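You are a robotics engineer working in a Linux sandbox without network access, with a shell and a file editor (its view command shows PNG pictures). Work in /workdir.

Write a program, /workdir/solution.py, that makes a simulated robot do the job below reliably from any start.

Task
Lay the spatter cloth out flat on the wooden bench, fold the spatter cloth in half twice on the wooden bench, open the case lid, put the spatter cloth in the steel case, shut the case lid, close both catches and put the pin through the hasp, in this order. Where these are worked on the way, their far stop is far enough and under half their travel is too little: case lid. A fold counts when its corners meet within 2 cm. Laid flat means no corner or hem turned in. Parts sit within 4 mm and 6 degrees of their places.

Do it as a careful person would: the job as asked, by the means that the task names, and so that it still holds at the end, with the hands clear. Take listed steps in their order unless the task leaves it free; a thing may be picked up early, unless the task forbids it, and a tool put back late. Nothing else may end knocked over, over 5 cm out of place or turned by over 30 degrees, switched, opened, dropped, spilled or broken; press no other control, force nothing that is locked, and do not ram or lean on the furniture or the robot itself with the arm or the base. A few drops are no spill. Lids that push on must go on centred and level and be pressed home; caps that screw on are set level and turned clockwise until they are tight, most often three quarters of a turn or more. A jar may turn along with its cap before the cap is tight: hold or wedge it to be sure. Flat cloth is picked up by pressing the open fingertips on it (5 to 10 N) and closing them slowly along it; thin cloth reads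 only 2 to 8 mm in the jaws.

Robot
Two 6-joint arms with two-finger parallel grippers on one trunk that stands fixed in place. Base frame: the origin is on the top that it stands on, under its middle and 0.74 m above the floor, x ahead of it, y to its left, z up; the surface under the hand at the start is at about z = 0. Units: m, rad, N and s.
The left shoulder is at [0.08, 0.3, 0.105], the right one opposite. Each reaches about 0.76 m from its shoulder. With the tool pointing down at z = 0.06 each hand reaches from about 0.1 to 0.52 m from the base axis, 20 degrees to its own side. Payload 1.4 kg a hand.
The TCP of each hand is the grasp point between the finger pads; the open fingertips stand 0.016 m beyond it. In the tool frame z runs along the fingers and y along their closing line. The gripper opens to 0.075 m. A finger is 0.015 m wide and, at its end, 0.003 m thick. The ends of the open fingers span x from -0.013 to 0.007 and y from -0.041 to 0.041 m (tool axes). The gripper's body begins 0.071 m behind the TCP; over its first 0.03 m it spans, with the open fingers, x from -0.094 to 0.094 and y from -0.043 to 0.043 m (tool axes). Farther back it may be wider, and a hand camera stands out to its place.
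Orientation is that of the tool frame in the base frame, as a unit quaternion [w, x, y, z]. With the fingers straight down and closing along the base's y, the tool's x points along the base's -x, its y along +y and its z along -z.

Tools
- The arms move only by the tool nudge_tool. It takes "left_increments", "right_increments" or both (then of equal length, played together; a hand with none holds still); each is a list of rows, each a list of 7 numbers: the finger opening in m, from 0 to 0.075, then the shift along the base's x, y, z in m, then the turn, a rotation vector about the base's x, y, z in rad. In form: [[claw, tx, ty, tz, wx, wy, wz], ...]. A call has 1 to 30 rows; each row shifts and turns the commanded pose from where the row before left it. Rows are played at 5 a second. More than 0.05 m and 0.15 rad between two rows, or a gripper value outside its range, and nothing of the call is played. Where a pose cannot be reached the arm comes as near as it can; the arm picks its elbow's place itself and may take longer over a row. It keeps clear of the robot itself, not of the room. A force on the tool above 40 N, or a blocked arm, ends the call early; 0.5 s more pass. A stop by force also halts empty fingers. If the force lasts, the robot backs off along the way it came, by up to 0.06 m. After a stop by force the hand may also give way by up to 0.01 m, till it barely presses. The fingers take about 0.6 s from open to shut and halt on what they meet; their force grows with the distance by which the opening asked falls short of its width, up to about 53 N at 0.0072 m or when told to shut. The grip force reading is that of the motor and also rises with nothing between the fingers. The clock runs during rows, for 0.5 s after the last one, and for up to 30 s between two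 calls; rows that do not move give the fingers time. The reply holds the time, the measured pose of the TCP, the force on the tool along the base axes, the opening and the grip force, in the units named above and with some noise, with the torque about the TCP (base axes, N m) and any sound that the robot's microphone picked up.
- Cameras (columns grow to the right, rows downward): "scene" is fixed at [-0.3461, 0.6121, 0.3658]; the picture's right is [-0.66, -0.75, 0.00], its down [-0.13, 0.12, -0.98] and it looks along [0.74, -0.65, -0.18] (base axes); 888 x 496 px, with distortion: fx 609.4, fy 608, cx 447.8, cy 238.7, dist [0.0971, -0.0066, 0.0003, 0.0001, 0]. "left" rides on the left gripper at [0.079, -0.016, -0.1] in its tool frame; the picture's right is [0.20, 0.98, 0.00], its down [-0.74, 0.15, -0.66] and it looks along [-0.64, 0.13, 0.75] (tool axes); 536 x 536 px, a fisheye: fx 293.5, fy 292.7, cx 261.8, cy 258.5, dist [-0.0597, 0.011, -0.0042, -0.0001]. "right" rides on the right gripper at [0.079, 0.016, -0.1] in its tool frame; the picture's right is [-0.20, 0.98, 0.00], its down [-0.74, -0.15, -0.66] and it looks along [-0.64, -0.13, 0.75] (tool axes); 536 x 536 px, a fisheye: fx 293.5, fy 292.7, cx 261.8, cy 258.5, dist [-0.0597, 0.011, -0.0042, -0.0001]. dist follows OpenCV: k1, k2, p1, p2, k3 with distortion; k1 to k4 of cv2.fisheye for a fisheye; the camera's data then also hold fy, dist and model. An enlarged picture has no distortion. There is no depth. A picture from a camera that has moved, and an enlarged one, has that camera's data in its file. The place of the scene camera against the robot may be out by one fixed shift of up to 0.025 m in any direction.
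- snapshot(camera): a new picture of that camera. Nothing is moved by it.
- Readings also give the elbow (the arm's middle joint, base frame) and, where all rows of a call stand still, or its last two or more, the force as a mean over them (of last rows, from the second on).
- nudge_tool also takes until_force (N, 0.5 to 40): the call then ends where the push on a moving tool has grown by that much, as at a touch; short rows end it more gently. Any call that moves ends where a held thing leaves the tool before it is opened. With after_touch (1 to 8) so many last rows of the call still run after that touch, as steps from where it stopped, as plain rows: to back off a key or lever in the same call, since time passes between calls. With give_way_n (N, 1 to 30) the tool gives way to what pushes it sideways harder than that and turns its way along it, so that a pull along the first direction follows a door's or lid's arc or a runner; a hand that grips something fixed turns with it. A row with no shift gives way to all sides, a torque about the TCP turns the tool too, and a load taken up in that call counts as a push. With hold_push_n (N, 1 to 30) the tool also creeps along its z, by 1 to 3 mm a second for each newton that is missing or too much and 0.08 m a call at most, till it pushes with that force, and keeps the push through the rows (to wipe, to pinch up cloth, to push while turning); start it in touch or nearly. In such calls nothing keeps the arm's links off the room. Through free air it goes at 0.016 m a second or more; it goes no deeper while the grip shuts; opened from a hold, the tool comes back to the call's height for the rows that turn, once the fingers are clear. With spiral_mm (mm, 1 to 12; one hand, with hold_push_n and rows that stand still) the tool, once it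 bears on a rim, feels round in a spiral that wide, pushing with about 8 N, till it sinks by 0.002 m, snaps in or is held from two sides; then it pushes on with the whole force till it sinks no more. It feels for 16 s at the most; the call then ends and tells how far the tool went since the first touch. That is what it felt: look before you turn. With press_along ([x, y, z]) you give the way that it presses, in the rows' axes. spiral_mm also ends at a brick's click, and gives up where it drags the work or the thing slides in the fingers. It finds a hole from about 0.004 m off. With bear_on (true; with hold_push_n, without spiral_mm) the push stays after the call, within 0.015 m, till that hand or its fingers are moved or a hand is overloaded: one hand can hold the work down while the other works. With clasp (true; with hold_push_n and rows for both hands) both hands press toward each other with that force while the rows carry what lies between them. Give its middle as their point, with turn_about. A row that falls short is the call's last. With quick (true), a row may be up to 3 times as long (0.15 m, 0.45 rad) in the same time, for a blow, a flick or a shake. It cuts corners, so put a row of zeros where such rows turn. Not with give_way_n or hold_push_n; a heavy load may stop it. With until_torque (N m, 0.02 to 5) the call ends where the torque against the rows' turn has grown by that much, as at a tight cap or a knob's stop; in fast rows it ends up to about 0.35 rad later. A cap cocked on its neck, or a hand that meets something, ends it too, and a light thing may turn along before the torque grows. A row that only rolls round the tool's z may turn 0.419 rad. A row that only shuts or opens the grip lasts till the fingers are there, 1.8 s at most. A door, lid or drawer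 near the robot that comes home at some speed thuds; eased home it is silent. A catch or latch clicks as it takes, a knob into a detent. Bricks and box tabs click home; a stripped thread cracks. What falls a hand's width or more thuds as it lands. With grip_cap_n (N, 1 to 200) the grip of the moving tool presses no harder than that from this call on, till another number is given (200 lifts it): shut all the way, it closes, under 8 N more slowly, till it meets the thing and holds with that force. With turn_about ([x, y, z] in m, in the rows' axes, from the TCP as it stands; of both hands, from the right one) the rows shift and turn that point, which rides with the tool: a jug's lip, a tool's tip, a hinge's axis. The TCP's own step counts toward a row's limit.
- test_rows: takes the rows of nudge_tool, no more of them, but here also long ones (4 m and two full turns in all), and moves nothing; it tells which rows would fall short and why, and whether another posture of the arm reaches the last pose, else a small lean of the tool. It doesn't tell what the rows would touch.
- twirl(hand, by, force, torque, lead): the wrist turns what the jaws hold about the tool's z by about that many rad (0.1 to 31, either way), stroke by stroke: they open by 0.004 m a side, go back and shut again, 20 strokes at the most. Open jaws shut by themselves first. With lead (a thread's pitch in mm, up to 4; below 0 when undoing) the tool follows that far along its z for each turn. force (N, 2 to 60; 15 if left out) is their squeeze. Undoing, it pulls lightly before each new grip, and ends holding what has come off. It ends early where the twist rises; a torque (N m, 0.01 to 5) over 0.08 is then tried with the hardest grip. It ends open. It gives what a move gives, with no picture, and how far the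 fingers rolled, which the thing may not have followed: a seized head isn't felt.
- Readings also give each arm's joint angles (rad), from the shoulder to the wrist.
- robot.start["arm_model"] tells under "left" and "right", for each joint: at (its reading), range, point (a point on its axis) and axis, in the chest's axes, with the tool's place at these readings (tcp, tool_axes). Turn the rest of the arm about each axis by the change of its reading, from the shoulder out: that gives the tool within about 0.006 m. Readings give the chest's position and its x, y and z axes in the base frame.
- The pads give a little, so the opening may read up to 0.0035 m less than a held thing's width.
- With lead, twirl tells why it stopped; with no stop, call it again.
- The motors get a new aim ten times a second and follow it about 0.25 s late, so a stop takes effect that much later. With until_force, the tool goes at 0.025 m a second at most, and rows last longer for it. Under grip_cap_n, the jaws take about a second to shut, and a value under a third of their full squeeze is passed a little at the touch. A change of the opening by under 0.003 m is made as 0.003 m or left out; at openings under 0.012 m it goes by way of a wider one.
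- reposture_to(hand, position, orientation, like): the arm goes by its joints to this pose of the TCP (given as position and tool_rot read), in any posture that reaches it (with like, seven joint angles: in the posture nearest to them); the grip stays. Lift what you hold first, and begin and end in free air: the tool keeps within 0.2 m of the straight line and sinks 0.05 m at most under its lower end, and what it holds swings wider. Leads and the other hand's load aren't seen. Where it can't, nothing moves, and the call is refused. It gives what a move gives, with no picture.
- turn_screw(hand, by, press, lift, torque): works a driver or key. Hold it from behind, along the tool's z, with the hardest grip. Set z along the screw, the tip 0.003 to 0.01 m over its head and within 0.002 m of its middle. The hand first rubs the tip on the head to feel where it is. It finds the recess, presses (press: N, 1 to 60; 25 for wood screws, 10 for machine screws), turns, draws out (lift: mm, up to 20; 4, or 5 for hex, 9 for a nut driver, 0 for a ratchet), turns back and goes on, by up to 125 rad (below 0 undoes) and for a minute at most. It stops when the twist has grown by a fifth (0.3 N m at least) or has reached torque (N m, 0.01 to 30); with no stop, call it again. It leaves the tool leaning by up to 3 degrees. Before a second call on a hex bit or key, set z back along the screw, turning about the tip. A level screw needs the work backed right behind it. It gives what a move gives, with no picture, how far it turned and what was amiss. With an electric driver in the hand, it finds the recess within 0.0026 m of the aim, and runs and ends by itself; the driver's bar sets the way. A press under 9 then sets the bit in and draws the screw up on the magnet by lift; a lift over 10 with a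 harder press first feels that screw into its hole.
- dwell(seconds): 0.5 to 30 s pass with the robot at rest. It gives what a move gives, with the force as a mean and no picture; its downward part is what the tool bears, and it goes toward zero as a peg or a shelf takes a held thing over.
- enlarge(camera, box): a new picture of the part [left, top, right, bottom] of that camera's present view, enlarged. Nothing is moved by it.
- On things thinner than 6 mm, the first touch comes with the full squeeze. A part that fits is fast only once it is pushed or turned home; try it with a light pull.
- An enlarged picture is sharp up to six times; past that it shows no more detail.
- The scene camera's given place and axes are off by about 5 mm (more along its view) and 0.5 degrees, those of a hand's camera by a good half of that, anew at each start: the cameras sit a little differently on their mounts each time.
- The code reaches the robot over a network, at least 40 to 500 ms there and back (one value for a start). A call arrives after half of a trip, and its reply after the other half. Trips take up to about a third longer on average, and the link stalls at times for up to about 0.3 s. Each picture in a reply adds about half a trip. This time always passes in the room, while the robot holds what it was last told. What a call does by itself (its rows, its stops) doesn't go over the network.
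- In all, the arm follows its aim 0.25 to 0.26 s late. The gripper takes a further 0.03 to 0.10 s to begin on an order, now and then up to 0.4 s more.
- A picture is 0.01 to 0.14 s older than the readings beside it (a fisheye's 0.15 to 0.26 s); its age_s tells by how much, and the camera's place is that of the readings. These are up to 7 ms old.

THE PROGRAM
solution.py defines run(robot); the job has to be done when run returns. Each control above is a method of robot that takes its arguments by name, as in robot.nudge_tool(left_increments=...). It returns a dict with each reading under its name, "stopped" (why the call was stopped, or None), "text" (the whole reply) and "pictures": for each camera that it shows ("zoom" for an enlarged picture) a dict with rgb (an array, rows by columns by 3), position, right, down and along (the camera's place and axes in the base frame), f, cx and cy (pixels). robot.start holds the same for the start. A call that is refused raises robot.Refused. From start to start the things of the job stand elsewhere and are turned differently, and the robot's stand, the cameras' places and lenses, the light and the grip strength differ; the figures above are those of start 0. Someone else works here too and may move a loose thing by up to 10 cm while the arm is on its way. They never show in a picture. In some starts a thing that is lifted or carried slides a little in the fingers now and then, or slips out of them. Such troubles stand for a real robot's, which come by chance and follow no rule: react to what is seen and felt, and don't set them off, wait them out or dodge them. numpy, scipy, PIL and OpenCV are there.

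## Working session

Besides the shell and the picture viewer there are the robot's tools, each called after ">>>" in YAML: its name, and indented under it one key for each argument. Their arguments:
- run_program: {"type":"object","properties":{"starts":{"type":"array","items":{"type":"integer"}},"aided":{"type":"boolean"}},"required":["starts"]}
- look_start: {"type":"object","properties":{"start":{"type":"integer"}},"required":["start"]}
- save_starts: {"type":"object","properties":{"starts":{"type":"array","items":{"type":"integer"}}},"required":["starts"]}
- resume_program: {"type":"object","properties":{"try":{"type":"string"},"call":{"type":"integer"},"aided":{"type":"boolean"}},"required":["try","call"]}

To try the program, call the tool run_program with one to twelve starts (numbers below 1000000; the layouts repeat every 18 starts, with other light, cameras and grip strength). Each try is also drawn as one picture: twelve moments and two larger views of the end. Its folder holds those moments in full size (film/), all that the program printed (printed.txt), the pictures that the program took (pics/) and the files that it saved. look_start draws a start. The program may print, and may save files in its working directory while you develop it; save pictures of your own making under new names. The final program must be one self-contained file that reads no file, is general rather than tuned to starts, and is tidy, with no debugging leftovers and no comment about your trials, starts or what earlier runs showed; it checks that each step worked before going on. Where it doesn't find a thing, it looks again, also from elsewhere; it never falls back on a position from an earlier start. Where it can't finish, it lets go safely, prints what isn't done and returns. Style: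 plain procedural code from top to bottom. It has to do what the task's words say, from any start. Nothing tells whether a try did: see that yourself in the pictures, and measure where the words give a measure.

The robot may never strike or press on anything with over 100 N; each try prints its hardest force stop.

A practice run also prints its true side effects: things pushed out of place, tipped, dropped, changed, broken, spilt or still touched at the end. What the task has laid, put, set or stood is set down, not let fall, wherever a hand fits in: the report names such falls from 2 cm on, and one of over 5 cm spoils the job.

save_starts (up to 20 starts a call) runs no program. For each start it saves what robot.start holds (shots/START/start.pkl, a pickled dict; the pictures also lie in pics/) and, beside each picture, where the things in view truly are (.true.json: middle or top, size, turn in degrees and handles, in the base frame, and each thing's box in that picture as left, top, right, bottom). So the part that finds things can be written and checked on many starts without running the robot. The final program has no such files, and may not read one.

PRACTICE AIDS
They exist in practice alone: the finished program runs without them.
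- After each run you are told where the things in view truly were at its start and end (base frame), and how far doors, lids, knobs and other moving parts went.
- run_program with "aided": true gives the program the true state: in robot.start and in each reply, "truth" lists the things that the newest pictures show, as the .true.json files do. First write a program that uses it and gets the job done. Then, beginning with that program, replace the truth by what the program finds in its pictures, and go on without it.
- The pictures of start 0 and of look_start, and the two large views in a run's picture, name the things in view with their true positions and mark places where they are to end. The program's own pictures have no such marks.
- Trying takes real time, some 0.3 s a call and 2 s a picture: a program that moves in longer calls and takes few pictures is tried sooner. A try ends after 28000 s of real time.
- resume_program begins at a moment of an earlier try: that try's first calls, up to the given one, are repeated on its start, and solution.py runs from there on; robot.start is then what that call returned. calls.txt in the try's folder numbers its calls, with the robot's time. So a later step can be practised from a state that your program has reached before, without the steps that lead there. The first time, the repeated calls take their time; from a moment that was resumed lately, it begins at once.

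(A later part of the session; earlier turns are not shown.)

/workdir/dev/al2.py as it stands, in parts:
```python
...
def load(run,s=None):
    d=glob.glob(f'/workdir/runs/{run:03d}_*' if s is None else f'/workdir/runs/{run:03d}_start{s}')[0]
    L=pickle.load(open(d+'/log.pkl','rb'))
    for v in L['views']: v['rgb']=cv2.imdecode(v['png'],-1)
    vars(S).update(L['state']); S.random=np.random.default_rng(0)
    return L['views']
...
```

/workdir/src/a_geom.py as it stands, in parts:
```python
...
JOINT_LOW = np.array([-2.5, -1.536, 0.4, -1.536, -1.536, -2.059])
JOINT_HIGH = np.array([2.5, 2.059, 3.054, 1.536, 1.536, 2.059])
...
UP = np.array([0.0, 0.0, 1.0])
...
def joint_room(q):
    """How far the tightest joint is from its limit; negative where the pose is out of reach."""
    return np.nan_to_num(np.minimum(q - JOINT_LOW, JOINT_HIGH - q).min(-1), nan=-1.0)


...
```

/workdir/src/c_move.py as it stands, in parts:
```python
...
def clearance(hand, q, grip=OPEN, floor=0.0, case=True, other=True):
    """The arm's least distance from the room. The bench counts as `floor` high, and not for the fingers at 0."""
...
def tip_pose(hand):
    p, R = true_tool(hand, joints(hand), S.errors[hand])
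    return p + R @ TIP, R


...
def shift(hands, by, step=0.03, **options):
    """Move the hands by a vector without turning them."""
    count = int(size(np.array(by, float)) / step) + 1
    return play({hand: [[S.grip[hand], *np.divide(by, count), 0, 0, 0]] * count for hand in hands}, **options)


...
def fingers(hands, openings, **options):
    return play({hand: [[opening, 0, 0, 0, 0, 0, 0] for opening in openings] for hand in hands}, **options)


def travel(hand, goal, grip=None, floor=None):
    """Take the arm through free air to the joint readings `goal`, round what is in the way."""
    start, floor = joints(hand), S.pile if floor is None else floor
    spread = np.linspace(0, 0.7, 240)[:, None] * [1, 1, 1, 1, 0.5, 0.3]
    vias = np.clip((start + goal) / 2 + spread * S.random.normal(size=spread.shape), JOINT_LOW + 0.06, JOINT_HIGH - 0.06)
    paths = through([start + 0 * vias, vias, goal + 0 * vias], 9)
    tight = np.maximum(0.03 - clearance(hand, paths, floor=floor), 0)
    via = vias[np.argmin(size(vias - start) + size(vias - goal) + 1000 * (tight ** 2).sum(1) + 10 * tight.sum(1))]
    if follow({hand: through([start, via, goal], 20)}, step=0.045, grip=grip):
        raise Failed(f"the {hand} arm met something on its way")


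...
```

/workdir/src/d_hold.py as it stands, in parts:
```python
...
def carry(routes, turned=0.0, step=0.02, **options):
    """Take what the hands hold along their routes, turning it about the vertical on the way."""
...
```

```bash
cd /workdir && cat src/d_hold.py src/e_see.py src/dev.py src/x2.py && cat dev/mk2.py dev/al2.py
```

```text
# ---------------------------------------------------------------- taking and carrying

def heading(v):
    return np.arctan2(v[..., 1], v[..., 0])


def level(angle):
    """The level unit vector with this heading."""
    return np.stack([np.cos(angle), np.sin(angle), 0 * angle], -1)


def wrap(angle, period=2 * np.pi):
    return (angle + period / 2) % period - period / 2


def strain(hand, q, grip, want=0.015, **room):
    """A cost that is nil where the arm has room in its joints and round it, and passes 1 where it has too little."""
    return (np.maximum(0.16 - joint_room(q), 0) / 0.09) ** 4 + (
        np.maximum(want - clearance(hand, q, grip, **room), 0) / (want - 0.004)) ** 4


def stance(hand, point, closing, grip, firmness=1.0, **room):
    """The best tool axes with both fingertips level at a point, closing near the heading `closing`, and their cost."""
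    yaw, lean = (a.ravel() for a in np.meshgrid(closing + np.radians(np.arange(0, 360, 5)), np.arange(-0.1, 0.8, 0.05)))
    R = hand_axes(yaw, lean)
    cost = lean ** 2 + firmness * wrap(yaw + np.pi / 2 - closing, np.pi) ** 2
    for rise in (0, 0.05):
        q = joints_at(hand, point + rise * UP, R)
        cost = cost + strain(hand, q, grip, **room) + 0.015 * (q[:, 4:] ** 2).sum(1)
    return R[np.argmin(cost)], cost.min()


def pinch(hand, point, R, opening=0.03):
    """Press the open fingertips on the cloth and close them along it. True if cloth is then held."""
    travel(hand, joints_at(hand, point + 0.05 * UP, R), grip=opening)
    go(hand, point + 0.012 * UP, R, step=0.02)
    settle({hand: point + 0.009 * UP})
    shift([hand], -0.012 * UP)
    fingers([hand], [opening] * 3, hold_push_n=7, press_along=[0, 0, -1])
    fingers([hand], [*np.linspace(opening, 0, 9), 0], hold_push_n=7, press_along=[0, 0, -1])
    S.held[hand] = R
    return holds(hand)


def holds(hand):
    return width(hand) > 0.0008


def ease(hand, height=0.012):
    """Take the push off the bench."""
    aim = tip_pose(hand)[0] * [1, 1, 0] + height * UP
    shift([hand], (0.012 + height) * UP)
    settle({hand: aim}, 0.004)


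def plan_carry(hand, route, turned=0.0):
    """Joint readings that take the fingertips along a route, the tool kept as nearly as held as the arm allows."""
    start, R = tip_pose(hand)
    points = through([start, *route], 6)
    path = [joints(hand)]
    for share, point in zip(np.linspace(0, 1, len(points))[1:], points[1:]):
        wish = turn(2, turned * share) @ S.held[hand]
        for spread in (0.3, 0.1, 0.03):
            tries = spin(np.linspace(0, spread, 120)[:, None] * S.random.normal(size=(120, 3))) @ R
            q = joints_at(hand, point, tries)
            cost = angle_between(tries, wish) ** 2 + 2 * size(q - path[-1]) ** 2 + strain(hand, q, 0, 0.02, other=False)
            best = np.argmin(np.nan_to_num(cost, nan=1e9))
            R = tries[best]
        path.append(q[best])


def carry(routes, turned=0.0, step=0.02, **options):
    """Take what the hands hold along their routes, turning it about the vertical on the way."""
    paths = {hand: plan_carry(hand, route, turned) for hand, route in routes.items()}
    for hand, path in paths.items():  # dev
        note("carry", hand, "room", joint_room(path).min(), "clear", clearance(hand, path, 0, other=False).min(), "jump", abs(np.diff(path, axis=0)).max(), "off wish", angle_between(forward(hand, path)[1], S.held[hand]).max())  # dev
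    for hand in routes:
        S.held[hand] = turn(2, turned) @ S.held[hand]
    return follow({hand: through(path, 4) for hand, path in paths.items()}, step, **options)


# ---------------------------------------------------------------- seeing the cloth

LONG, SHORT = 0.30, 0.24
CELL = 0.001
MAP_X, MAP_Y = np.arange(-0.40, 0.25, CELL), np.arange(-0.70, 0.0, CELL)  # in the case's frame


def tints(view):
    """How much redder than green, and how much greener than blue, each pixel is; and the same for the wood."""
    rgb = np.log(cv2.GaussianBlur(view["rgb"].astype(np.float32), (0, 0), 0.8) + 3)
    red, yellow = rgb[..., 0] - rgb[..., 1], rgb[..., 1] - rgb[..., 2]
    wood = (red > 0.08) & (red < 0.33) & (yellow > 0.2) & (yellow < 0.55)
    usual = (np.median(red[wood]), np.median(yellow[wood])) if wood.sum() > 3000 else (0.2, 0.35)
    return red - usual[0], yellow - usual[1]


def orangeness(view):
    """About 1 on the cloth and 0 on the wood."""
    red, yellow = tints(view)
    return np.where(red > yellow + 0.4, 0, (red - 0.4 * yellow) / 0.21)


def unhidden(view):
    """The pixels that are inside the lens's circle and not behind the hand's own fingers."""
    mask = np.zeros(view["rgb"].shape[:2], np.uint8)
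    cv2.circle(mask, (int(view["cx"]), int(view["cy"])), 272, 1, -1)
    mask[:3] = mask[:, :3] = mask[:, -3:] = mask[355:] = 0
    p, R = true_tool(view["hand"], view["q"], S.errors[view["hand"]])
    finger = np.array([[0.009, -0.002, 0.019], [0.009, 0.006, 0.019], [0.009, 0.03, -0.054], [0.009, 0.03, -0.07],
                       [-0.05, -0.002, -0.06], [-0.013, -0.002, 0.016]]) + [0, view["grip"] / 2, 0]
    for side in (1, -1):
        cv2.fillPoly(mask, [project(view, p + (finger * [1, side, 1]) @ R.T).round().astype(np.int32)], 0)
    return mask


def map_points(z=0.001):
    return in_room(MAP_X[:, None], MAP_Y, z)


def from_map(pixels, z=0.001):
    return in_room(MAP_X[0] + CELL * pixels[..., 1], MAP_Y[0] + CELL * pixels[..., 0], z)


def cloth_map(views, z=0.001):
    """The bench cells that the cloth covers in every view that shows them, and whether all its rim was seen."""
    points = map_points(z)
    seen = [sample(view, unhidden(view), points) > 0.99 for view in views]
    orange = np.min([np.where(s, sample(view, orangeness(view), points), 9) for view, s in zip(views, seen)], 0)
    seen = np.any(seen, 0)
    mask = cv2.morphologyEx((seen & (orange > 0.5)).astype(np.uint8), cv2.MORPH_CLOSE, np.ones((5, 5)))
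    parts = blobs(mask, 3000)
    if not parts:
        return None, False
    mask = cv2.drawContours(0 * mask, [outline(parts[0])], -1, 1, -1)
    return mask, bool(seen[cv2.dilate(mask, np.ones((7, 7))) > 0].all())


def corners_of(mask):
    """The sharp, square corners of an outline, each with its two straight edges and how far these run."""
    line = from_map(outline(mask).astype(float))
    run = np.r_[0, np.cumsum(size(np.diff(line[::5], axis=0)))]
    line = np.stack([np.interp(np.arange(0, run[-1], CELL), np.interp(np.arange(len(line)) / 5, np.arange(len(run)), run), c)
                     for c in line.T], -1)
    ahead, behind = unit(np.roll(line, -18, 0) - line), unit(np.roll(line, 18, 0) - line)
    sharp = np.where(np.cross(ahead, behind)[:, 2] > 0, (ahead * behind).sum(1), -1)
    found = []
    for k in np.nonzero((sharp > -0.55) & (sharp >= np.max([np.roll(sharp, s) for s in range(-14, 15)], 0)))[0]:
        edges = []
        for way in (1, -1):
            side = line[(k + way * np.arange(4, 330)) % len(line)]
            for count in (22, 30, 45, 70, 100, 130, 160, 190, 210, 230, 250, 270, 290):
                middle = side[:count].mean(0)
                along = np.linalg.svd(side[:count] - middle, full_matrices=False)[2][0]
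                bow = size(np.cross(side[:count] - middle, along)).max()
                if count > 22 and bow > 0.0015 + 0.015 * count * CELL:
                    break
                if count <= 45:
                    edge = dict(middle=middle, along=along * np.sign(along @ (middle - line[k])), bow=bow)
                edge["run"] = (count + 4) * CELL
            edges.append(edge)
        a, b = edges
        skew = np.arcsin(np.clip(a["along"] @ b["along"], -1, 1))
        if abs(skew) < 0.6:
            gone = np.linalg.lstsq(np.c_[a["along"], -b["along"]], b["middle"] - a["middle"], rcond=None)[0][0]
            point = a["middle"] + gone * a["along"]
            doubt = abs(skew) / 0.2 + size(line - point).min() / 0.004 + (a["bow"] + b["bow"]) / 0.004
            found.append(dict(point=point, edges=edges, inward=unit(a["along"] + b["along"]), doubt=doubt))
    return found


import pickle, time, traceback
LOG = []; TXT = []; D = SimpleNamespace(calls=0, t0=time.time(), truth={}, start=None)
def fmt(x):
    if isinstance(x, (np.ndarray, list, tuple)):
        try: return str(np.round(np.array(x, float), 4).tolist()).replace(' ', '')
        except Exception: return str(x)
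    return f'{x:.4g}' if isinstance(x, (float, np.floating)) else str(x)
def note(*a):
    TXT.append(f'[{D.calls} t={S.reply["clock"]:.0f} w={time.time()-D.t0:.0f}] ' + ' '.join(map(fmt, a)))
def keep_view(view):
    v = dict(view); v['png'] = cv2.imencode('.png', v.pop('rgb'))[1]; v['call'] = D.calls; v['truth'] = dict(D.truth); v['case'] = S.case
    v['where'] = [f.name for f in traceback.extract_stack()[-5:-2]]; v['errors'] = S.errors[view['hand']] if view.get('hand') in SIDE else None
    LOG.append(v)
    t = D.truth.get('spatter cloth')
    note('  view', len(LOG) - 1, view.get('hand'), '/'.join(v['where']), *((in_case(t['own_corners']).round(3), t['lies_open'], t['top_z']) if t else ()))
class Proxy:
    def __init__(self, robot):
        self.r = robot; self.start = robot.start
        D.truth = {t['name']: t for t in robot.start.get('truth', [])[::-1]}
    def __getattr__(self, name):
        if name == 'Refused': return self.r.Refused
        def call(**kw):
            r = getattr(self.r, name)(**kw); D.calls += 1
            if r.get('truth'): D.truth.update({t['name']: t for t in r['truth'][::-1]})
            if 'left_position' in r:
                S.reply = r
                where = '/'.join(f.name for f in traceback.extract_stack()[-6:-1] if f.name not in ('play', 'follow', 'run', 'main', '<module>'))
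                extra = [l for l in r['text'].split('\n') if l and not l.startswith(('left', 'right', 'chest', 'clock'))]
                for h in SIDE:
                    if h + '_increments' in kw or kw.get('hand') == h or name == 'dwell':
                        note('   ', where, h[0], len(kw.get(h + '_increments', [])), 'tip', in_case(tip_pose(h)[0]), 'F', r[h + '_force'], 'w', r[h + '_grip_width'], r[h + '_grip_force'], r['stopped'] or '', *extra)
            return r
        return call
def dump():
    pickle.dump(dict(views=LOG, state={k: v for k, v in vars(S).items() if k not in ('robot', 'reply', 'random')}, start=D.start), open('log.pkl', 'wb'))
    open('log.txt', 'w').write('\n'.join(TXT) + '\n')
def scene(tag=''):
    v = dict(S.robot.snapshot(camera='scene')['pictures']['scene']); keep_view(v)
def known(robot):
    p = robot.start['pictures'].get('scene', {}).get('position')
    for s, c in CAL.items():
        if FORCE == s or (p is not None and np.linalg.norm(p - np.array(c['key'])) < 1e-5):
            D.start = s; S.case = np.array(c['case']); S.errors = {h: np.array(c[h]) for h in SIDE}
            return True
    return False
def run(robot):
    robot = Proxy(robot)
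    try: main(robot)
    except Exception:
        TXT.append(traceback.format_exc()); print(traceback.format_exc()[-300:])
    finally: dump()
def true_corners():
    c = np.array(D.truth['spatter cloth']['own_corners']) - [*CS[D.start % 18], 0]
    return in_room(*c.T)
CS=[(.37,.095),(.32,.095),(.32,.095),(.37,.045),(.42,.095),(.32,.095),(.42,.095),(.42,.045),(.32,.145),(.37,.095),(.42,.095),(.32,.095),(.42,.045),(.37,.145),(.32,.095),(.32,.095),(.32,.145),(.32,.195)]
def dev_begin(robot):
    begin(robot)
    if not known(robot): find_case()
    elif FORCE is None:
        shift(SIDE, [-0.08, 0, 0.02])
        for hand in SIDE: park(hand)
def survey(n=1):
    vs=[]
    for k in range(n): vs.append(look_at('right',in_room(-0.04,-0.35),0.37,vs))
    mask,whole=cloth_map(vs); return corners_of(mask)
def take(hand,k,cs):
    t=true_corners()[k]; c=min(cs,key=lambda c:size(c['point']-t)) if cs else None
    if c is None or size(c['point']-t)>0.02:
        note('corner not seen',k); c=dict(point=t*[1,1,0],inward=unit((true_corners().mean(0)-t)*[1,1,0]))
    p=c['point']+0.024*c['inward']
    R,cost=stance(hand,p,heading(c['inward'])+np.pi/2,0.028,firmness=0.15)
    note('take',hand,k,in_case(p),'lean',np.arccos(-R[2,2]),'closing',np.degrees(wrap(heading(R[:,1])-heading(c['inward']),np.pi)),cost)
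    ok=pinch(hand,p,R,0.028); ease(hand,0.02); look(hand); note('held',ok,holds(hand)); return holds(hand)
def pose_pair(mid,way,span,z): return {'left':mid-level(way)*span/2+z*UP,'right':mid+level(way)*span/2+z*UP}
def stretch(mid,way,z,spans):
    for sp in spans:
        a=pose_pair(mid,way,sp,z); d=(spans[1]-spans[0])/2
        play({'left':[[0,*(-d*level(way)),0,0,0],[0]*7,[0]*7],'right':[[0,*(d*level(way)),0,0,0],[0]*7,[0]*7]})
        f=np.array(S.reply['left_force'])-S.reply['right_force']
        note('span',sp,size(tip_pose('left')[0]-tip_pose('right')[0]),'pull',f@level(way)/2)
        if f@level(way)/2>4: break
    return size(tip_pose('left')[0]-tip_pose('right')[0])
def release(hands):
    fingers(hands,[0.012,0.025,0.035]); shift(hands,0.07*UP)
def main(robot):
    dev_begin(robot); s=D.start
    cs=survey(2)
    if s in (0,2):
        take('right',1,cs); top=in_room(-0.13,-0.24,0.37)
        carry({'right':[in_room(0,-0.35,0.15),in_room(-0.05,-0.3,0.3),top]}); scene()
        carry({'right':[top+(in_room(0.08,-0.47,0.012)-top)*t for t in (.33,.66,1)]}); release(['right']); survey(1); return
    take('right',1,cs); take('left',3,cs)
    now=heading(tip_pose('right')[0]-tip_pose('left')[0]); way=S.case[2]-1.15; n=level(way+np.pi/2)
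    end=in_room(-0.09,-0.345); mid=end+0.11*n
    a=pose_pair((tip_pose('right')[0]+tip_pose('left')[0])/2*[1,1,0],now,0.25,0.12); b=pose_pair(mid,way,0.29,0.21)
    carry({h:[a[h],b[h]] for h in SIDE},wrap(way-now)); settle(b,0.004)
    span=stretch(mid,way,0.21,np.arange(0.30,0.39,0.01))-0.008; scene(); look('left'); look('right')
    P=[pose_pair(m,way,span,z) for m,z in ((mid,0.18),(end+0.05*n,0.11),(end,0.02))]
    carry({h:[p[h] for p in P] for h in SIDE})
    release(['right']); S.pile=0.05
    cs=survey(2)
    k=0 if s in (1,9) else 2; hang,span=(0.30,0.19) if k==0 else (0.24,0.25)
    take('right',k,cs)
    now=heading(tip_pose('right')[0]-tip_pose('left')[0]); way=S.case[2]-np.pi/2; n=level(way+np.pi/2)
    mid=in_room(0.09,-0.345); end=mid-(hang-0.017)*n
    a=pose_pair(in_room(-0.03,-0.3),now+wrap(way-now)/3,span-0.02,0.15); b=pose_pair(in_room(0.03,-0.345),way,span-0.02,hang+0.01)
    carry({h:[a[h],b[h]] for h in SIDE},wrap(way-now)); settle(b,0.004)
    span=stretch(mid,way,0.21,np.arange(span-0.01,span+0.06,0.01))-0.008; scene(); look('left'); look('right')
    P=[pose_pair(m,way,span,z) for m,z in ((mid,hang),(mid,hang-0.025),(mid*0.6+end*0.4,hang*0.6),(end,0.015))]
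    carry({h:[p[h] for p in P] for h in SIDE}); look('left'); look('right')
    release(SIDE); park('left'); survey(2)
import sys,pickle,os,numpy as np
cal=pickle.load(open('/workdir/dev/cal2.pkl','rb')) if os.path.exists('/workdir/dev/cal2.pkl') else {}
import glob
parts=sorted(glob.glob('/workdir/src/[a-z]_*.py'))
src=''.join(open(f).read() for f in parts if not f.endswith('z_main.py'))+open('/workdir/src/dev.py').read()+open(f'/workdir/src/{sys.argv[1]}.py').read()
src+=f"\nCAL={cal!r}\nFORCE={int(sys.argv[2]) if len(sys.argv)>2 else None}\n"
open('/workdir/solution.py','w').write(src)
import sys,glob,json,os,pickle,time
sys.path.insert(0,'/workdir/dev')
from mont import mont
def use(*names):
    for f in names: exec(compile(open(f'/workdir/src/{f}.py').read(),f'/workdir/src/{f}.py','exec'),globals())
use('a_geom')
np.set_printoptions(suppress=True,precision=4,linewidth=170)
def oldshots(d):
    out=[]; last=None
    for e in pickle.load(open(d+'/log.pkl','rb')):
        if 'left_position' in e: last=e
        if 'rgb' in e and e['cam'] in SIDE:
            c=dict(e['pictures'][e['cam']]); c.update(rgb=e['rgb'],hand=e['cam'],q=read_joints(last,e['cam']),grip=last[e['cam']+'_grip_width'],tag=e['tag'],truth=e.get('truth')); out.append(c)
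    return out
def startpkl(s): return pickle.load(open(f'/workdir/shots/{s}/start.pkl','rb'))
CS=[(.37,.095),(.32,.095),(.32,.095),(.37,.045),(.42,.095),(.32,.095),(.42,.095),(.42,.045),(.32,.145),(.37,.095),(.42,.095),(.32,.095),(.42,.045),(.37,.145),(.32,.095),(.32,.095),(.32,.145),(.32,.195)]
def load(run,s=None):
    d=glob.glob(f'/workdir/runs/{run:03d}_*' if s is None else f'/workdir/runs/{run:03d}_start{s}')[0]
    L=pickle.load(open(d+'/log.pkl','rb'))
    for v in L['views']: v['rgb']=cv2.imdecode(v['png'],-1)
    vars(S).update(L['state']); S.random=np.random.default_rng(0)
    return L['views']
def bgr(v,label=''):
    im=v['rgb'][...,::-1].copy()
    if label: cv2.putText(im,str(label),(3,20),0,0.6,(0,0,0),4); cv2.putText(im,str(label),(3,20),0,0.6,(0,255,255),1)
    return im
def dots(im,v,P,col=(255,0,255),r=2):
    for u in project(v,np.reshape(P,(-1,3))):
        if np.isfinite(u).all() and abs(u).max()<5000: cv2.circle(im,tuple(u.round().astype(int)),r,col,-1)
    return im
def to_map(P):
    l=in_case(P); return np.stack([(l[...,1]-MAP_Y[0])/CELL,(l[...,0]-MAP_X[0])/CELL],-1)
def topview(v,mask=None,corners=(),label='',s=None,box=(-.26,.16,-.56,-.12)):
    im=sample(v,v['rgb'],map_points())[...,::-1].astype(np.uint8).copy()
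    if mask is not None: cv2.drawContours(im,[outline(mask)],-1,(255,255,255),1)
    a=((np.array(box[:2])-MAP_X[0])/CELL).round().astype(int); b=((np.array(box[2:])-MAP_Y[0])/CELL).round().astype(int)
    im=im[a[0]:a[1],b[0]:b[1]][::-1,::-1].copy()
    px=lambda P:tuple((np.array([b[1]-1,a[1]-1])-to_map(P)).round().astype(int))
    for c in corners:
        for e in c['edges']: cv2.line(im,px(c['point']),px(c['point']+e['along']*e['run']),(0,255,0),1)
        cv2.putText(im,f"{c['doubt']:.1f}",px(c['point']-c['inward']*0.02),0,0.5,(0,0,0),2)
    t=v['truth'].get('spatter cloth')
    if t and s is not None:
        for k,c in enumerate(np.array(t['own_corners'])-[*CS[s%18],0]):
            p=px(in_room(*c)); cv2.circle(im,p,2,(255,0,0),-1); cv2.putText(im,str(k),p,0,0.5,(255,0,0),2)
        label=f"{label} {t['lies_open']} {t['top_z']}"
    cv2.putText(im,str(label),(5,20),0,0.6,(0,0,0),4); cv2.putText(im,str(label),(5,20),0,0.6,(255,255,255),1)
    return im
```

View /workdir/start0/pics/000_scene.png

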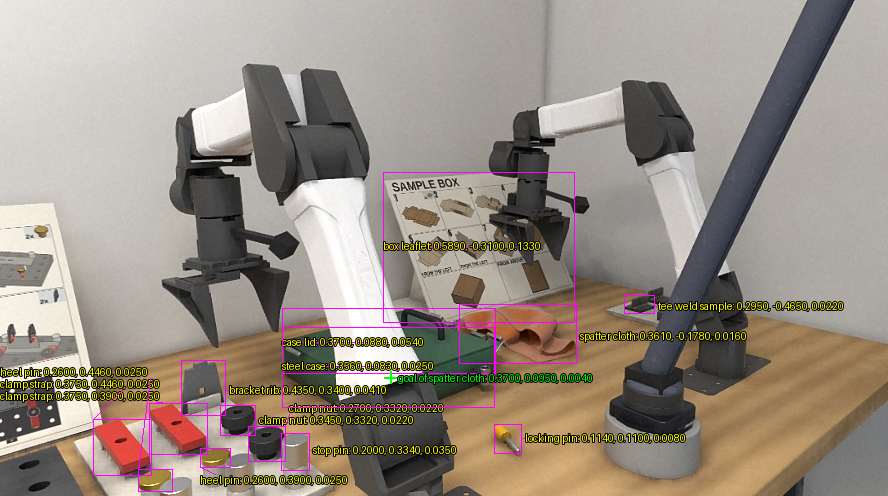

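```bash
cd /workdir && cat dev/fake.py dev/mont.py; python - <<'E'
import json
d=json.load(open('/workdir/shots/0/pics/000_scene.true.json'))
for t in (d if isinstance(d,list) else d.get('things',d)): print(json.dumps(t)[:700])
E
```

```text
# kinematic stand-in, to catch plain mistakes before a real run
exec(open('/workdir/dev/al2.py').read())
class Fake:
    class Refused(Exception): pass
    def __init__(s,n):
        s.start=startpkl(n); s.q={h:read_joints(s.start,h) for h in SIDE}; s.g={h:.075 for h in SIDE}; s.t=0; s.C=np.array(CS[n%18]); s.path=[]
    def rep(s):
        r=dict(clock=s.t,stopped=None,text='')
        for h in SIDE:
            q=s.q[h]; k=-SIDE[h]; r[h+'_joint angles']=[k*q[0],q[1],0,q[2],q[3],k*q[4]+np.pi/2,k*q[5]]; r[h+'_force']=[0,0,0]; r[h+'_moment']=[0,0,0]; r[h+'_grip_width']=max(s.g[h],0.002); r[h+'_grip_force']=0
        return r
    def nudge_tool(s,**kw):
        for h in SIDE:
            rows=kw.get(h+'_increments',[]); p,R=forward(h,s.q[h]); assert len(rows)<=30
            for r in rows:
                assert size(np.array(r[1:4]))<=.05 and size(np.array(r[4:]))<=.15 and 0<=r[0]<=.075,r
                p=p+r[1:4]; R=spin(r[4:])@R; q=inverse(h,p,R)
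                if joint_room(q)<0: print('LIMIT',h,q,p)
                if not np.isnan(q).any(): s.q[h]=q
                s.g[h]=r[0]; s.path.append((h,q))
        s.t+=0.8+0.2*max(len(kw.get(h+'_increments',[])) for h in SIDE)
        return s.rep()
    def dwell(s,seconds): s.t+=seconds; return s.rep()
    def snapshot(s,camera):
        v=dict(s.start['pictures'][camera])
        if camera=='scene': return dict(pictures={camera:v})
        v['eye'],v['axes']=true_camera(camera,s.q[camera],S.errors[camera] if D.start is not None else np.zeros(17))
        uv=np.stack(np.meshgrid(np.arange(536),np.arange(536)),-1); im=np.zeros((536,536,3),np.uint8)+np.uint8([190,150,100])
        im[(abs(on_plane(v,uv,0)[...,:2]-s.C-[-.04,-.35])<[.12,.145]).all(-1)]=[200,110,55]
        for z in np.linspace(0,.054,14): im[(abs(on_plane(v,uv,z)[...,:2]-s.C)<.112).all(-1)]=[50,100,70]
        v['rgb']=cv2.GaussianBlur(im,(0,0),0.7)
        return dict(pictures={camera:v},truth=s.start.get('truth'))
if __name__=='__main__':
    exec(compile(open('/workdir/solution.py').read(),'/workdir/solution.py','exec')); os.chdir('/tmp'); fingertip_pixels=lambda v:[]
    for n in sys.argv[1:]:
        TXT.clear(); f=Fake(int(n)); t=time.time(); run(f); print(n,'sim',round(f.t),'cpu',round(time.time()-t),[l for l in TXT if '    ' not in l[:32] and 'view' not in l][-6:])
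import sys,cv2,numpy as np
def mont(ims,cols,out,scale=1.0):
    h=max(i.shape[0] for i in ims); w=max(i.shape[1] for i in ims)
    rows=(len(ims)+cols-1)//cols
    M=np.zeros((rows*h,cols*w,3),np.uint8)
    for k,i in enumerate(ims):
        M[k//cols*h:k//cols*h+i.shape[0],k%cols*w:k%cols*w+i.shape[1]]=i
    if scale!=1: M=cv2.resize(M,None,fx=scale,fy=scale,interpolation=cv2.INTER_AREA)
    cv2.imwrite(out,M)
if __name__=='__main__':
    out=sys.argv[1]; cols=int(sys.argv[2]); sc=float(sys.argv[3])
    ims=[]
    for f in sys.argv[4:]:
        i=cv2.imread(f); 
        cv2.putText(i,f[-34:],(3,18),0,0.55,(0,0,0),3); cv2.putText(i,f[-34:],(3,18),0,0.55,(0,255,255),1); ims.append(i)
    mont(ims,cols,out,sc)
{"name": "spatter cloth", "centre": [0.361, -0.178, 0.016], "corners": [[0.254, -0.112, 0.001], [0.239, -0.186, 0.006], [0.461, -0.24, 0.001], [0.44, -0.113, 0.001]], "top_z": 0.048, "own_corners": [[0.397, -0.097, 0.001], [0.461, -0.24, 0.001], [0.394, -0.152, 0.048], [0.254, -0.112, 0.001]], "lies_open": 0.3, "box": [459, 304, 576, 363]}
{"name": "wooden bench", "top": [0.295, 0.2, 0.0], "size": [1.65, 0.79], "yaw": 90.0}
{"name": "case lid", "centre": [0.37, 0.088, 0.054], "handles": [[0.37, 0.03, 0.081]], "moves": "turns", "axis": [-1.0, 0.0, 0.0], "pivot": [0.37, 0.21, 0.05], "now": -0.0, "shut_open": [0.0, 102.0], "box": [282, 308, 495, 373]}
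{"name": "steel case", "top": [0.37, 0.095, 0.004], "size": [0.212, 0.212], "yaw": 0.0}
{"name": "locking pin", "centre": [0.114, 0.11, 0.008], "size": [0.015, 0.015, 0.05], "yaw": 70.0, "tilt": 90, "foot_top_z": [0.0, 0.015], "box": [494, 424, 521, 453]}
{"name": "bracket rib", "centre": [0.435, 0.34, 0.041], "size": [0.052, 0.006, 0.062], "yaw": -90.0, "tilt": 0, "foot_top_z": [0.01, 0.072], "box": [181, 360, 225, 415]}
{"name": "clamp nut", "centre": [0.345, 0.332, 0.022], "size": [0.036, 0.036, 0.024], "yaw": -90.0, "tilt": 0, "foot_top_z": [0.01, 0.034], "box": [220, 405, 255, 435]}
{"name": "clamp strap", "centre": [0.375, 0.39, 0.025], "size": [0.025, 0.11, 0.01], "yaw": -90.0, "tilt": 0, "foot_top_z": [0.02, 0.03], "box": [149, 403, 207, 454]}
{"name": "clamp nut", "centre": [0.27, 0.332, 0.022], "size": [0.036, 0.036, 0.024], "yaw": -90.0, "tilt": 0, "foot_top_z": [0.01, 0.034], "box": [248, 426, 285, 461]}
{"name": "clamp strap", "centre": [0.375, 0.446, 0.025], "size": [0.025, 0.11, 0.01], "yaw": -90.0, "tilt": 0, "foot_top_z": [0.02, 0.03], "box": [93, 419, 151, 475]}
{"name": "box leaflet", "centre": [0.589, -0.31, 0.133], "size": [0.42, 0.193, 0.265], "yaw": -90.0, "tilt": 0, "foot_top_z": [0.0, 0.265], "box": [383, 172, 574, 322]}
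{"name": "heel pin", "centre": [0.26, 0.39, 0.025], "size": [0.027, 0.027, 0.026], "yaw": -90.0, "tilt": 0, "foot_top_z": [0.012, 0.038], "box": [200, 448, 230, 467]}
{"name": "stop pin", "centre": [0.2, 0.334, 0.035], "size": [0.025, 0.025, 0.045], "yaw": -90.0, "tilt": 0, "foot_top_z": [0.012, 0.057], "box": [281, 433, 309, 470]}
{"name": "heel pin", "centre": [0.26, 0.446, 0.025], "size": [0.027, 0.027, 0.026], "yaw": -90.0, "tilt": 0, "foot_top_z": [0.012, 0.038], "box": [138, 469, 172, 491]}
{"name": "tee weld sample", "centre": [0.295, -0.465, 0.022], "size": [0.05, 0.036, 0.024], "yaw": -90.0, "tilt": 0, "foot_top_z": [0.01, 0.034], "box": [624, 295, 654, 313]}
{"name": "steel case", "centre": [0.356, 0.083, 0.025], "size": [0.252, 0.247, 0.05], "yaw": 0.0, "tilt": 0, "foot_top_z": [0.0, 0.05], "box": [282, 327, 494, 407]}
```

```bash
cd /workdir && python - <<'E'
s=open('dev/fake.py').read()
s=s.replace("truth=s.start.get('truth'))","truth=s.truth)")
s=s.replace("s.path=[]\n","s.path=[]\n        s.truth=[dict(name='spatter cloth',own_corners=[[*(s.C+[-.04,-.35]+np.array(k)*[.12,.145]),.001] for k in ((1,1),(1,-1),(-1,-1),(-1,1))],lies_open=1,top_z=.002)]; s.start['truth']=s.truth\n")
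open('dev/fake.py','w').write(s)
E
python dev/mk2.py x2 && python dev/fake.py 0 1 3
```

```text
LIMIT right [ 2.7082 -0.2533  1.0757  3.6161  0.2768  2.8686] [ 0.1872 -0.3213  0.4663]
LIMIT right [ 2.7182 -0.1658  1.0416  3.6621  0.2602  2.8046] [ 0.1643 -0.3155  0.4861]
LIMIT right [ 2.7283 -0.0792  1.0111  3.7062  0.2434  2.74  ] [ 0.1389 -0.309   0.5043]
LIMIT right [2.7385 0.0065 0.9848 3.7482 0.2265 2.6748] [ 0.1109 -0.3021  0.5206]
LIMIT right [2.7488 0.0909 0.9631 3.7878 0.2094 2.6089] [ 0.0804 -0.2947  0.5347]
LIMIT right [2.7592 0.1739 0.9466 3.8248 0.1921 2.5424] [ 0.0476 -0.2871  0.5462]
LIMIT right [2.7764 0.1029 0.9405 3.825  0.1771 2.4688] [ 0.0761 -0.3037  0.5464]
LIMIT right [2.7948 0.0046 0.9379 3.8175 0.1624 2.3937] [ 0.1156 -0.3229  0.5409]
LIMIT right [ 2.8133 -0.0951  0.9381  3.8078  0.1477  2.318 ] [ 0.1551 -0.3403  0.5308]
LIMIT right [ 2.832  -0.1963  0.9415  3.7957  0.1328  2.2418] [ 0.194  -0.3556  0.5162]
0 sim 46 cpu 5 ['[7 t=11 w=2] take right 1 [0.0521,-0.4785,0.001] lean 0.05 closing 60 0.1539', '[17 t=30 w=3] held True True', '[17 t=30 w=4] carry right room 0.133 clear 0.01848 jump 0.09642 off wish 0.8776', '[19 t=35 w=4] carry right room 0.1294 clear 0.0275 jump 0.09403 off wish 0.8776']
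LIMIT right [-2.7789 -0.513   1.6607  3.4804  0.0981  2.8303] [ 0.1966 -0.2451  0.4283]
LIMIT right [-2.7744 -0.4511  1.6364  3.5515  0.1176  2.7702] [ 0.1824 -0.249   0.4552]
LIMIT right [-2.77   -0.3896  1.6126  3.6219  0.137   2.7105] [ 0.1653 -0.2541  0.4814]
LIMIT right [-2.7656 -0.3284  1.5893  3.6915  0.1563  2.6511] [ 0.1454 -0.2605  0.5065]
LIMIT right [-2.7612 -0.2675  1.5664  3.7605  0.1755  2.592 ] [ 0.1226 -0.2681  0.5301]
LIMIT right [-2.7568 -0.207   1.544   3.8288  0.1946  2.5331] [ 0.0972 -0.2768  0.5521]
LIMIT right [-2.7752 -0.2615  1.5413  3.8218  0.1879  2.4655] [ 0.1222 -0.2718  0.5481]
LIMIT right [-2.8001 -0.3482  1.5439  3.793   0.1739  2.3951] [ 0.1607 -0.2649  0.5339]
LIMIT right [-2.8251 -0.4345  1.5464  3.7636  0.1599  2.3245] [ 0.1975 -0.2604  0.5166]
LIMIT left [-1.4514  0.8948  0.6879  1.5688  0.171   1.149 ] [ 0.1249 -0.1466  0.0827]
LIMIT left [-1.4514  0.9836  0.4227  1.7453  0.171   1.149 ] [ 0.1249 -0.1466  0.1061]
LIMIT left [-1.3769  0.9124  0.496   1.7191  0.1628  1.0938] [ 0.157  -0.1336  0.1206]
LIMIT left [-1.3026  0.8414  0.5692  1.693   0.1546  1.0388] [ 0.187  -0.1174  0.1344]
LIMIT left [-1.2285  0.7704  0.6422  1.6669  0.1464  0.9839] [ 0.2147 -0.0983  0.1474]
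LIMIT left [-1.1544  0.6996  0.7151  1.6409  0.1383  0.929 ] [ 0.2398 -0.0768  0.1594]
LIMIT left [-1.0804  0.6288  0.7879  1.6149  0.1301  0.8742] [ 0.2621 -0.0533  0.1705]
LIMIT left [-1.0065  0.5582  0.8607  1.5889  0.122   0.8195] [ 0.2814 -0.028   0.1805]
LIMIT left [-0.9327  0.4875  0.9334  1.563   0.1138  0.7648] [ 0.2977 -0.0014  0.1895]
LIMIT left [-0.8589  0.417   1.006   1.537   0.1057  0.7102] [0.3109 0.026  0.1974]
1 sim 128 cpu 14 ['[86 t=103 w=13] span 0.22 0.2214 pull 0', '[87 t=105 w=13] span 0.23 0.2316 pull 0', '[88 t=106 w=13] span 0.24 0.2419 pull 0', '[89 t=108 w=13] span 0.25 0.2521 pull 0', '[92 t=108 w=15] carry left room 0.1387 clear 0.04 jump 0.1075 off wish 0.9322', '[92 t=108 w=15] carry right room 0.1321 clear 0.01244 jump 0.2157 off wish 0.5339']
LIMIT right [ 2.3221 -0.2536  1.0952  3.5906  0.4134  3.0375] [ 0.1813 -0.3381  0.4634]
LIMIT right [ 2.3398 -0.1716  1.0591  3.6379  0.3963  2.9739] [ 0.1646 -0.3255  0.4809]
LIMIT right [ 2.3577 -0.0902  1.0263  3.6835  0.379   2.9097] [ 0.1459 -0.312   0.4974]
LIMIT right [ 2.3757 -0.0096  0.9971  3.7273  0.3616  2.8448] [ 0.1251 -0.2976  0.5125]
LIMIT right [2.394  0.07   0.9722 3.7691 0.344  2.7791] [ 0.1021 -0.2825  0.5261]
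LIMIT right [2.419  0.0598 0.9581 3.7885 0.3255 2.7007] [ 0.104  -0.2916  0.5309]
LIMIT right [ 2.4507 -0.0403  0.9524  3.7859  0.3062  2.6093] [ 0.1341 -0.3239  0.5249]
LIMIT right [ 2.4826 -0.1412  0.9485  3.7816  0.2868  2.5173] [ 0.1656 -0.3535  0.514 ]
LIMIT left [-1.2036     nan     nan     nan  0.0637  0.12  ] [ 0.2332 -0.1652  0.0825]
LIMIT left [-1.2036     nan     nan     nan  0.0637  0.12  ] [ 0.2332 -0.1652  0.1059]
3 sim 129 cpu 14 ['[164 t=104 w=27] span 0.28 0.2804 pull 0', '[165 t=105 w=27] span 0.29 0.2905 pull 0', '[166 t=106 w=27] span 0.3 0.3006 pull 0', '[167 t=108 w=27] span 0.31 0.3107 pull 0', '[170 t=108 w=29] carry left room 0.1447 clear 0.02268 jump 0.06734 off wish 0.7491', '[170 t=108 w=29] carry right room 0.1354 clear 0.0006444 jump 0.2283 off wish 0.5856']
```

```bash
cd /workdir && python - <<'E'
s=open('src/a_geom.py').read()
s=s.replace('''    """How far the tightest joint is from its limit; negative where the pose is out of reach."""
    return np.nan_to_num(np.minimum(q - JOINT_LOW, JOINT_HIGH - q).min(-1), nan=-1.0)''','''    """How far the tightest joint is from its limit, or the wrist from over the base; negative out of reach."""
    pitch = np.cumsum(q[..., 1:4], -1)
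    out = 0.02 + np.sin(pitch) @ [0.264, 0.245, 0.074] - 0.06 * np.cos(pitch[..., 1])
    return np.nan_to_num(np.minimum(np.minimum(q - JOINT_LOW, JOINT_HIGH - q).min(-1), 4 * (out - 0.05)), nan=-1.0)''')
open('src/a_geom.py','w').write(s)
s=open('src/c_move.py').read()
s=s.replace("    tight = np.maximum(0.03 - clearance(hand, paths, floor=floor), 0)\n","    tight = np.maximum(0.03 - clearance(hand, paths, floor=floor), 0) + 0.3 * np.maximum(0.05 - joint_room(paths), 0)\n")
open('src/c_move.py','w').write(s)
s=open('src/x2.py').read()
s=s.replace("fingers(hands,[0.012,0.025,0.035]); shift(hands,0.07*UP)","fingers(hands,[0.012,0.025,0.035]); carry({h:[tip_pose(h)[0]+0.07*UP] for h in hands})")
open('src/x2.py','w').write(s)
E
python dev/mk2.py x2 && python dev/fake.py 0 1 3 | cut -c1-400 | tail -20
```

```text
0 sim 44 cpu 5 ['[7 t=11 w=2] take right 1 [0.0521,-0.4785,0.001] lean 0.05 closing 60 0.1539', '[16 t=27 w=3] held True True', '[16 t=27 w=3] carry right room 0.133 clear 0.01848 jump 0.09642 off wish 0.8776', '[18 t=32 w=4] carry right room 0.1294 clear 0.0275 jump 0.09403 off wish 0.8776', '[20 t=39 w=4] carry right room 0.1963 clear 0.02722 jump 0.03332 off wish 0.1103']
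1 sim 126 cpu 15 ['[86 t=103 w=14] span 0.24 0.2419 pull 0', '[87 t=104 w=14] span 0.25 0.2522 pull 0', '[90 t=104 w=15] carry left room 0.1408 clear 0.03794 jump 0.1044 off wish 0.9295', '[90 t=104 w=15] carry right room 0.1318 clear 0.01226 jump 0.2157 off wish 0.5341', '[94 t=111 w=17] carry left room 0.1472 clear 0.03259 jump 0.03405 off wish 0.1643', '[94 t=111 w=17] carry right room 0.1908 c
3 sim 124 cpu 14 ['[164 t=105 w=28] span 0.3 0.3006 pull 0', '[165 t=106 w=28] span 0.31 0.3107 pull 0', '[168 t=106 w=30] carry left room 0.1463 clear 0.0226 jump 0.06293 off wish 0.7492', '[168 t=106 w=30] carry right room 0.1362 clear 0.0006175 jump 0.2219 off wish 0.5735', '[172 t=113 w=31] carry left room 0.2658 clear 0.03278 jump 0.03095 off wish 0.1305', '[172 t=113 w=31] carry right room 0
```

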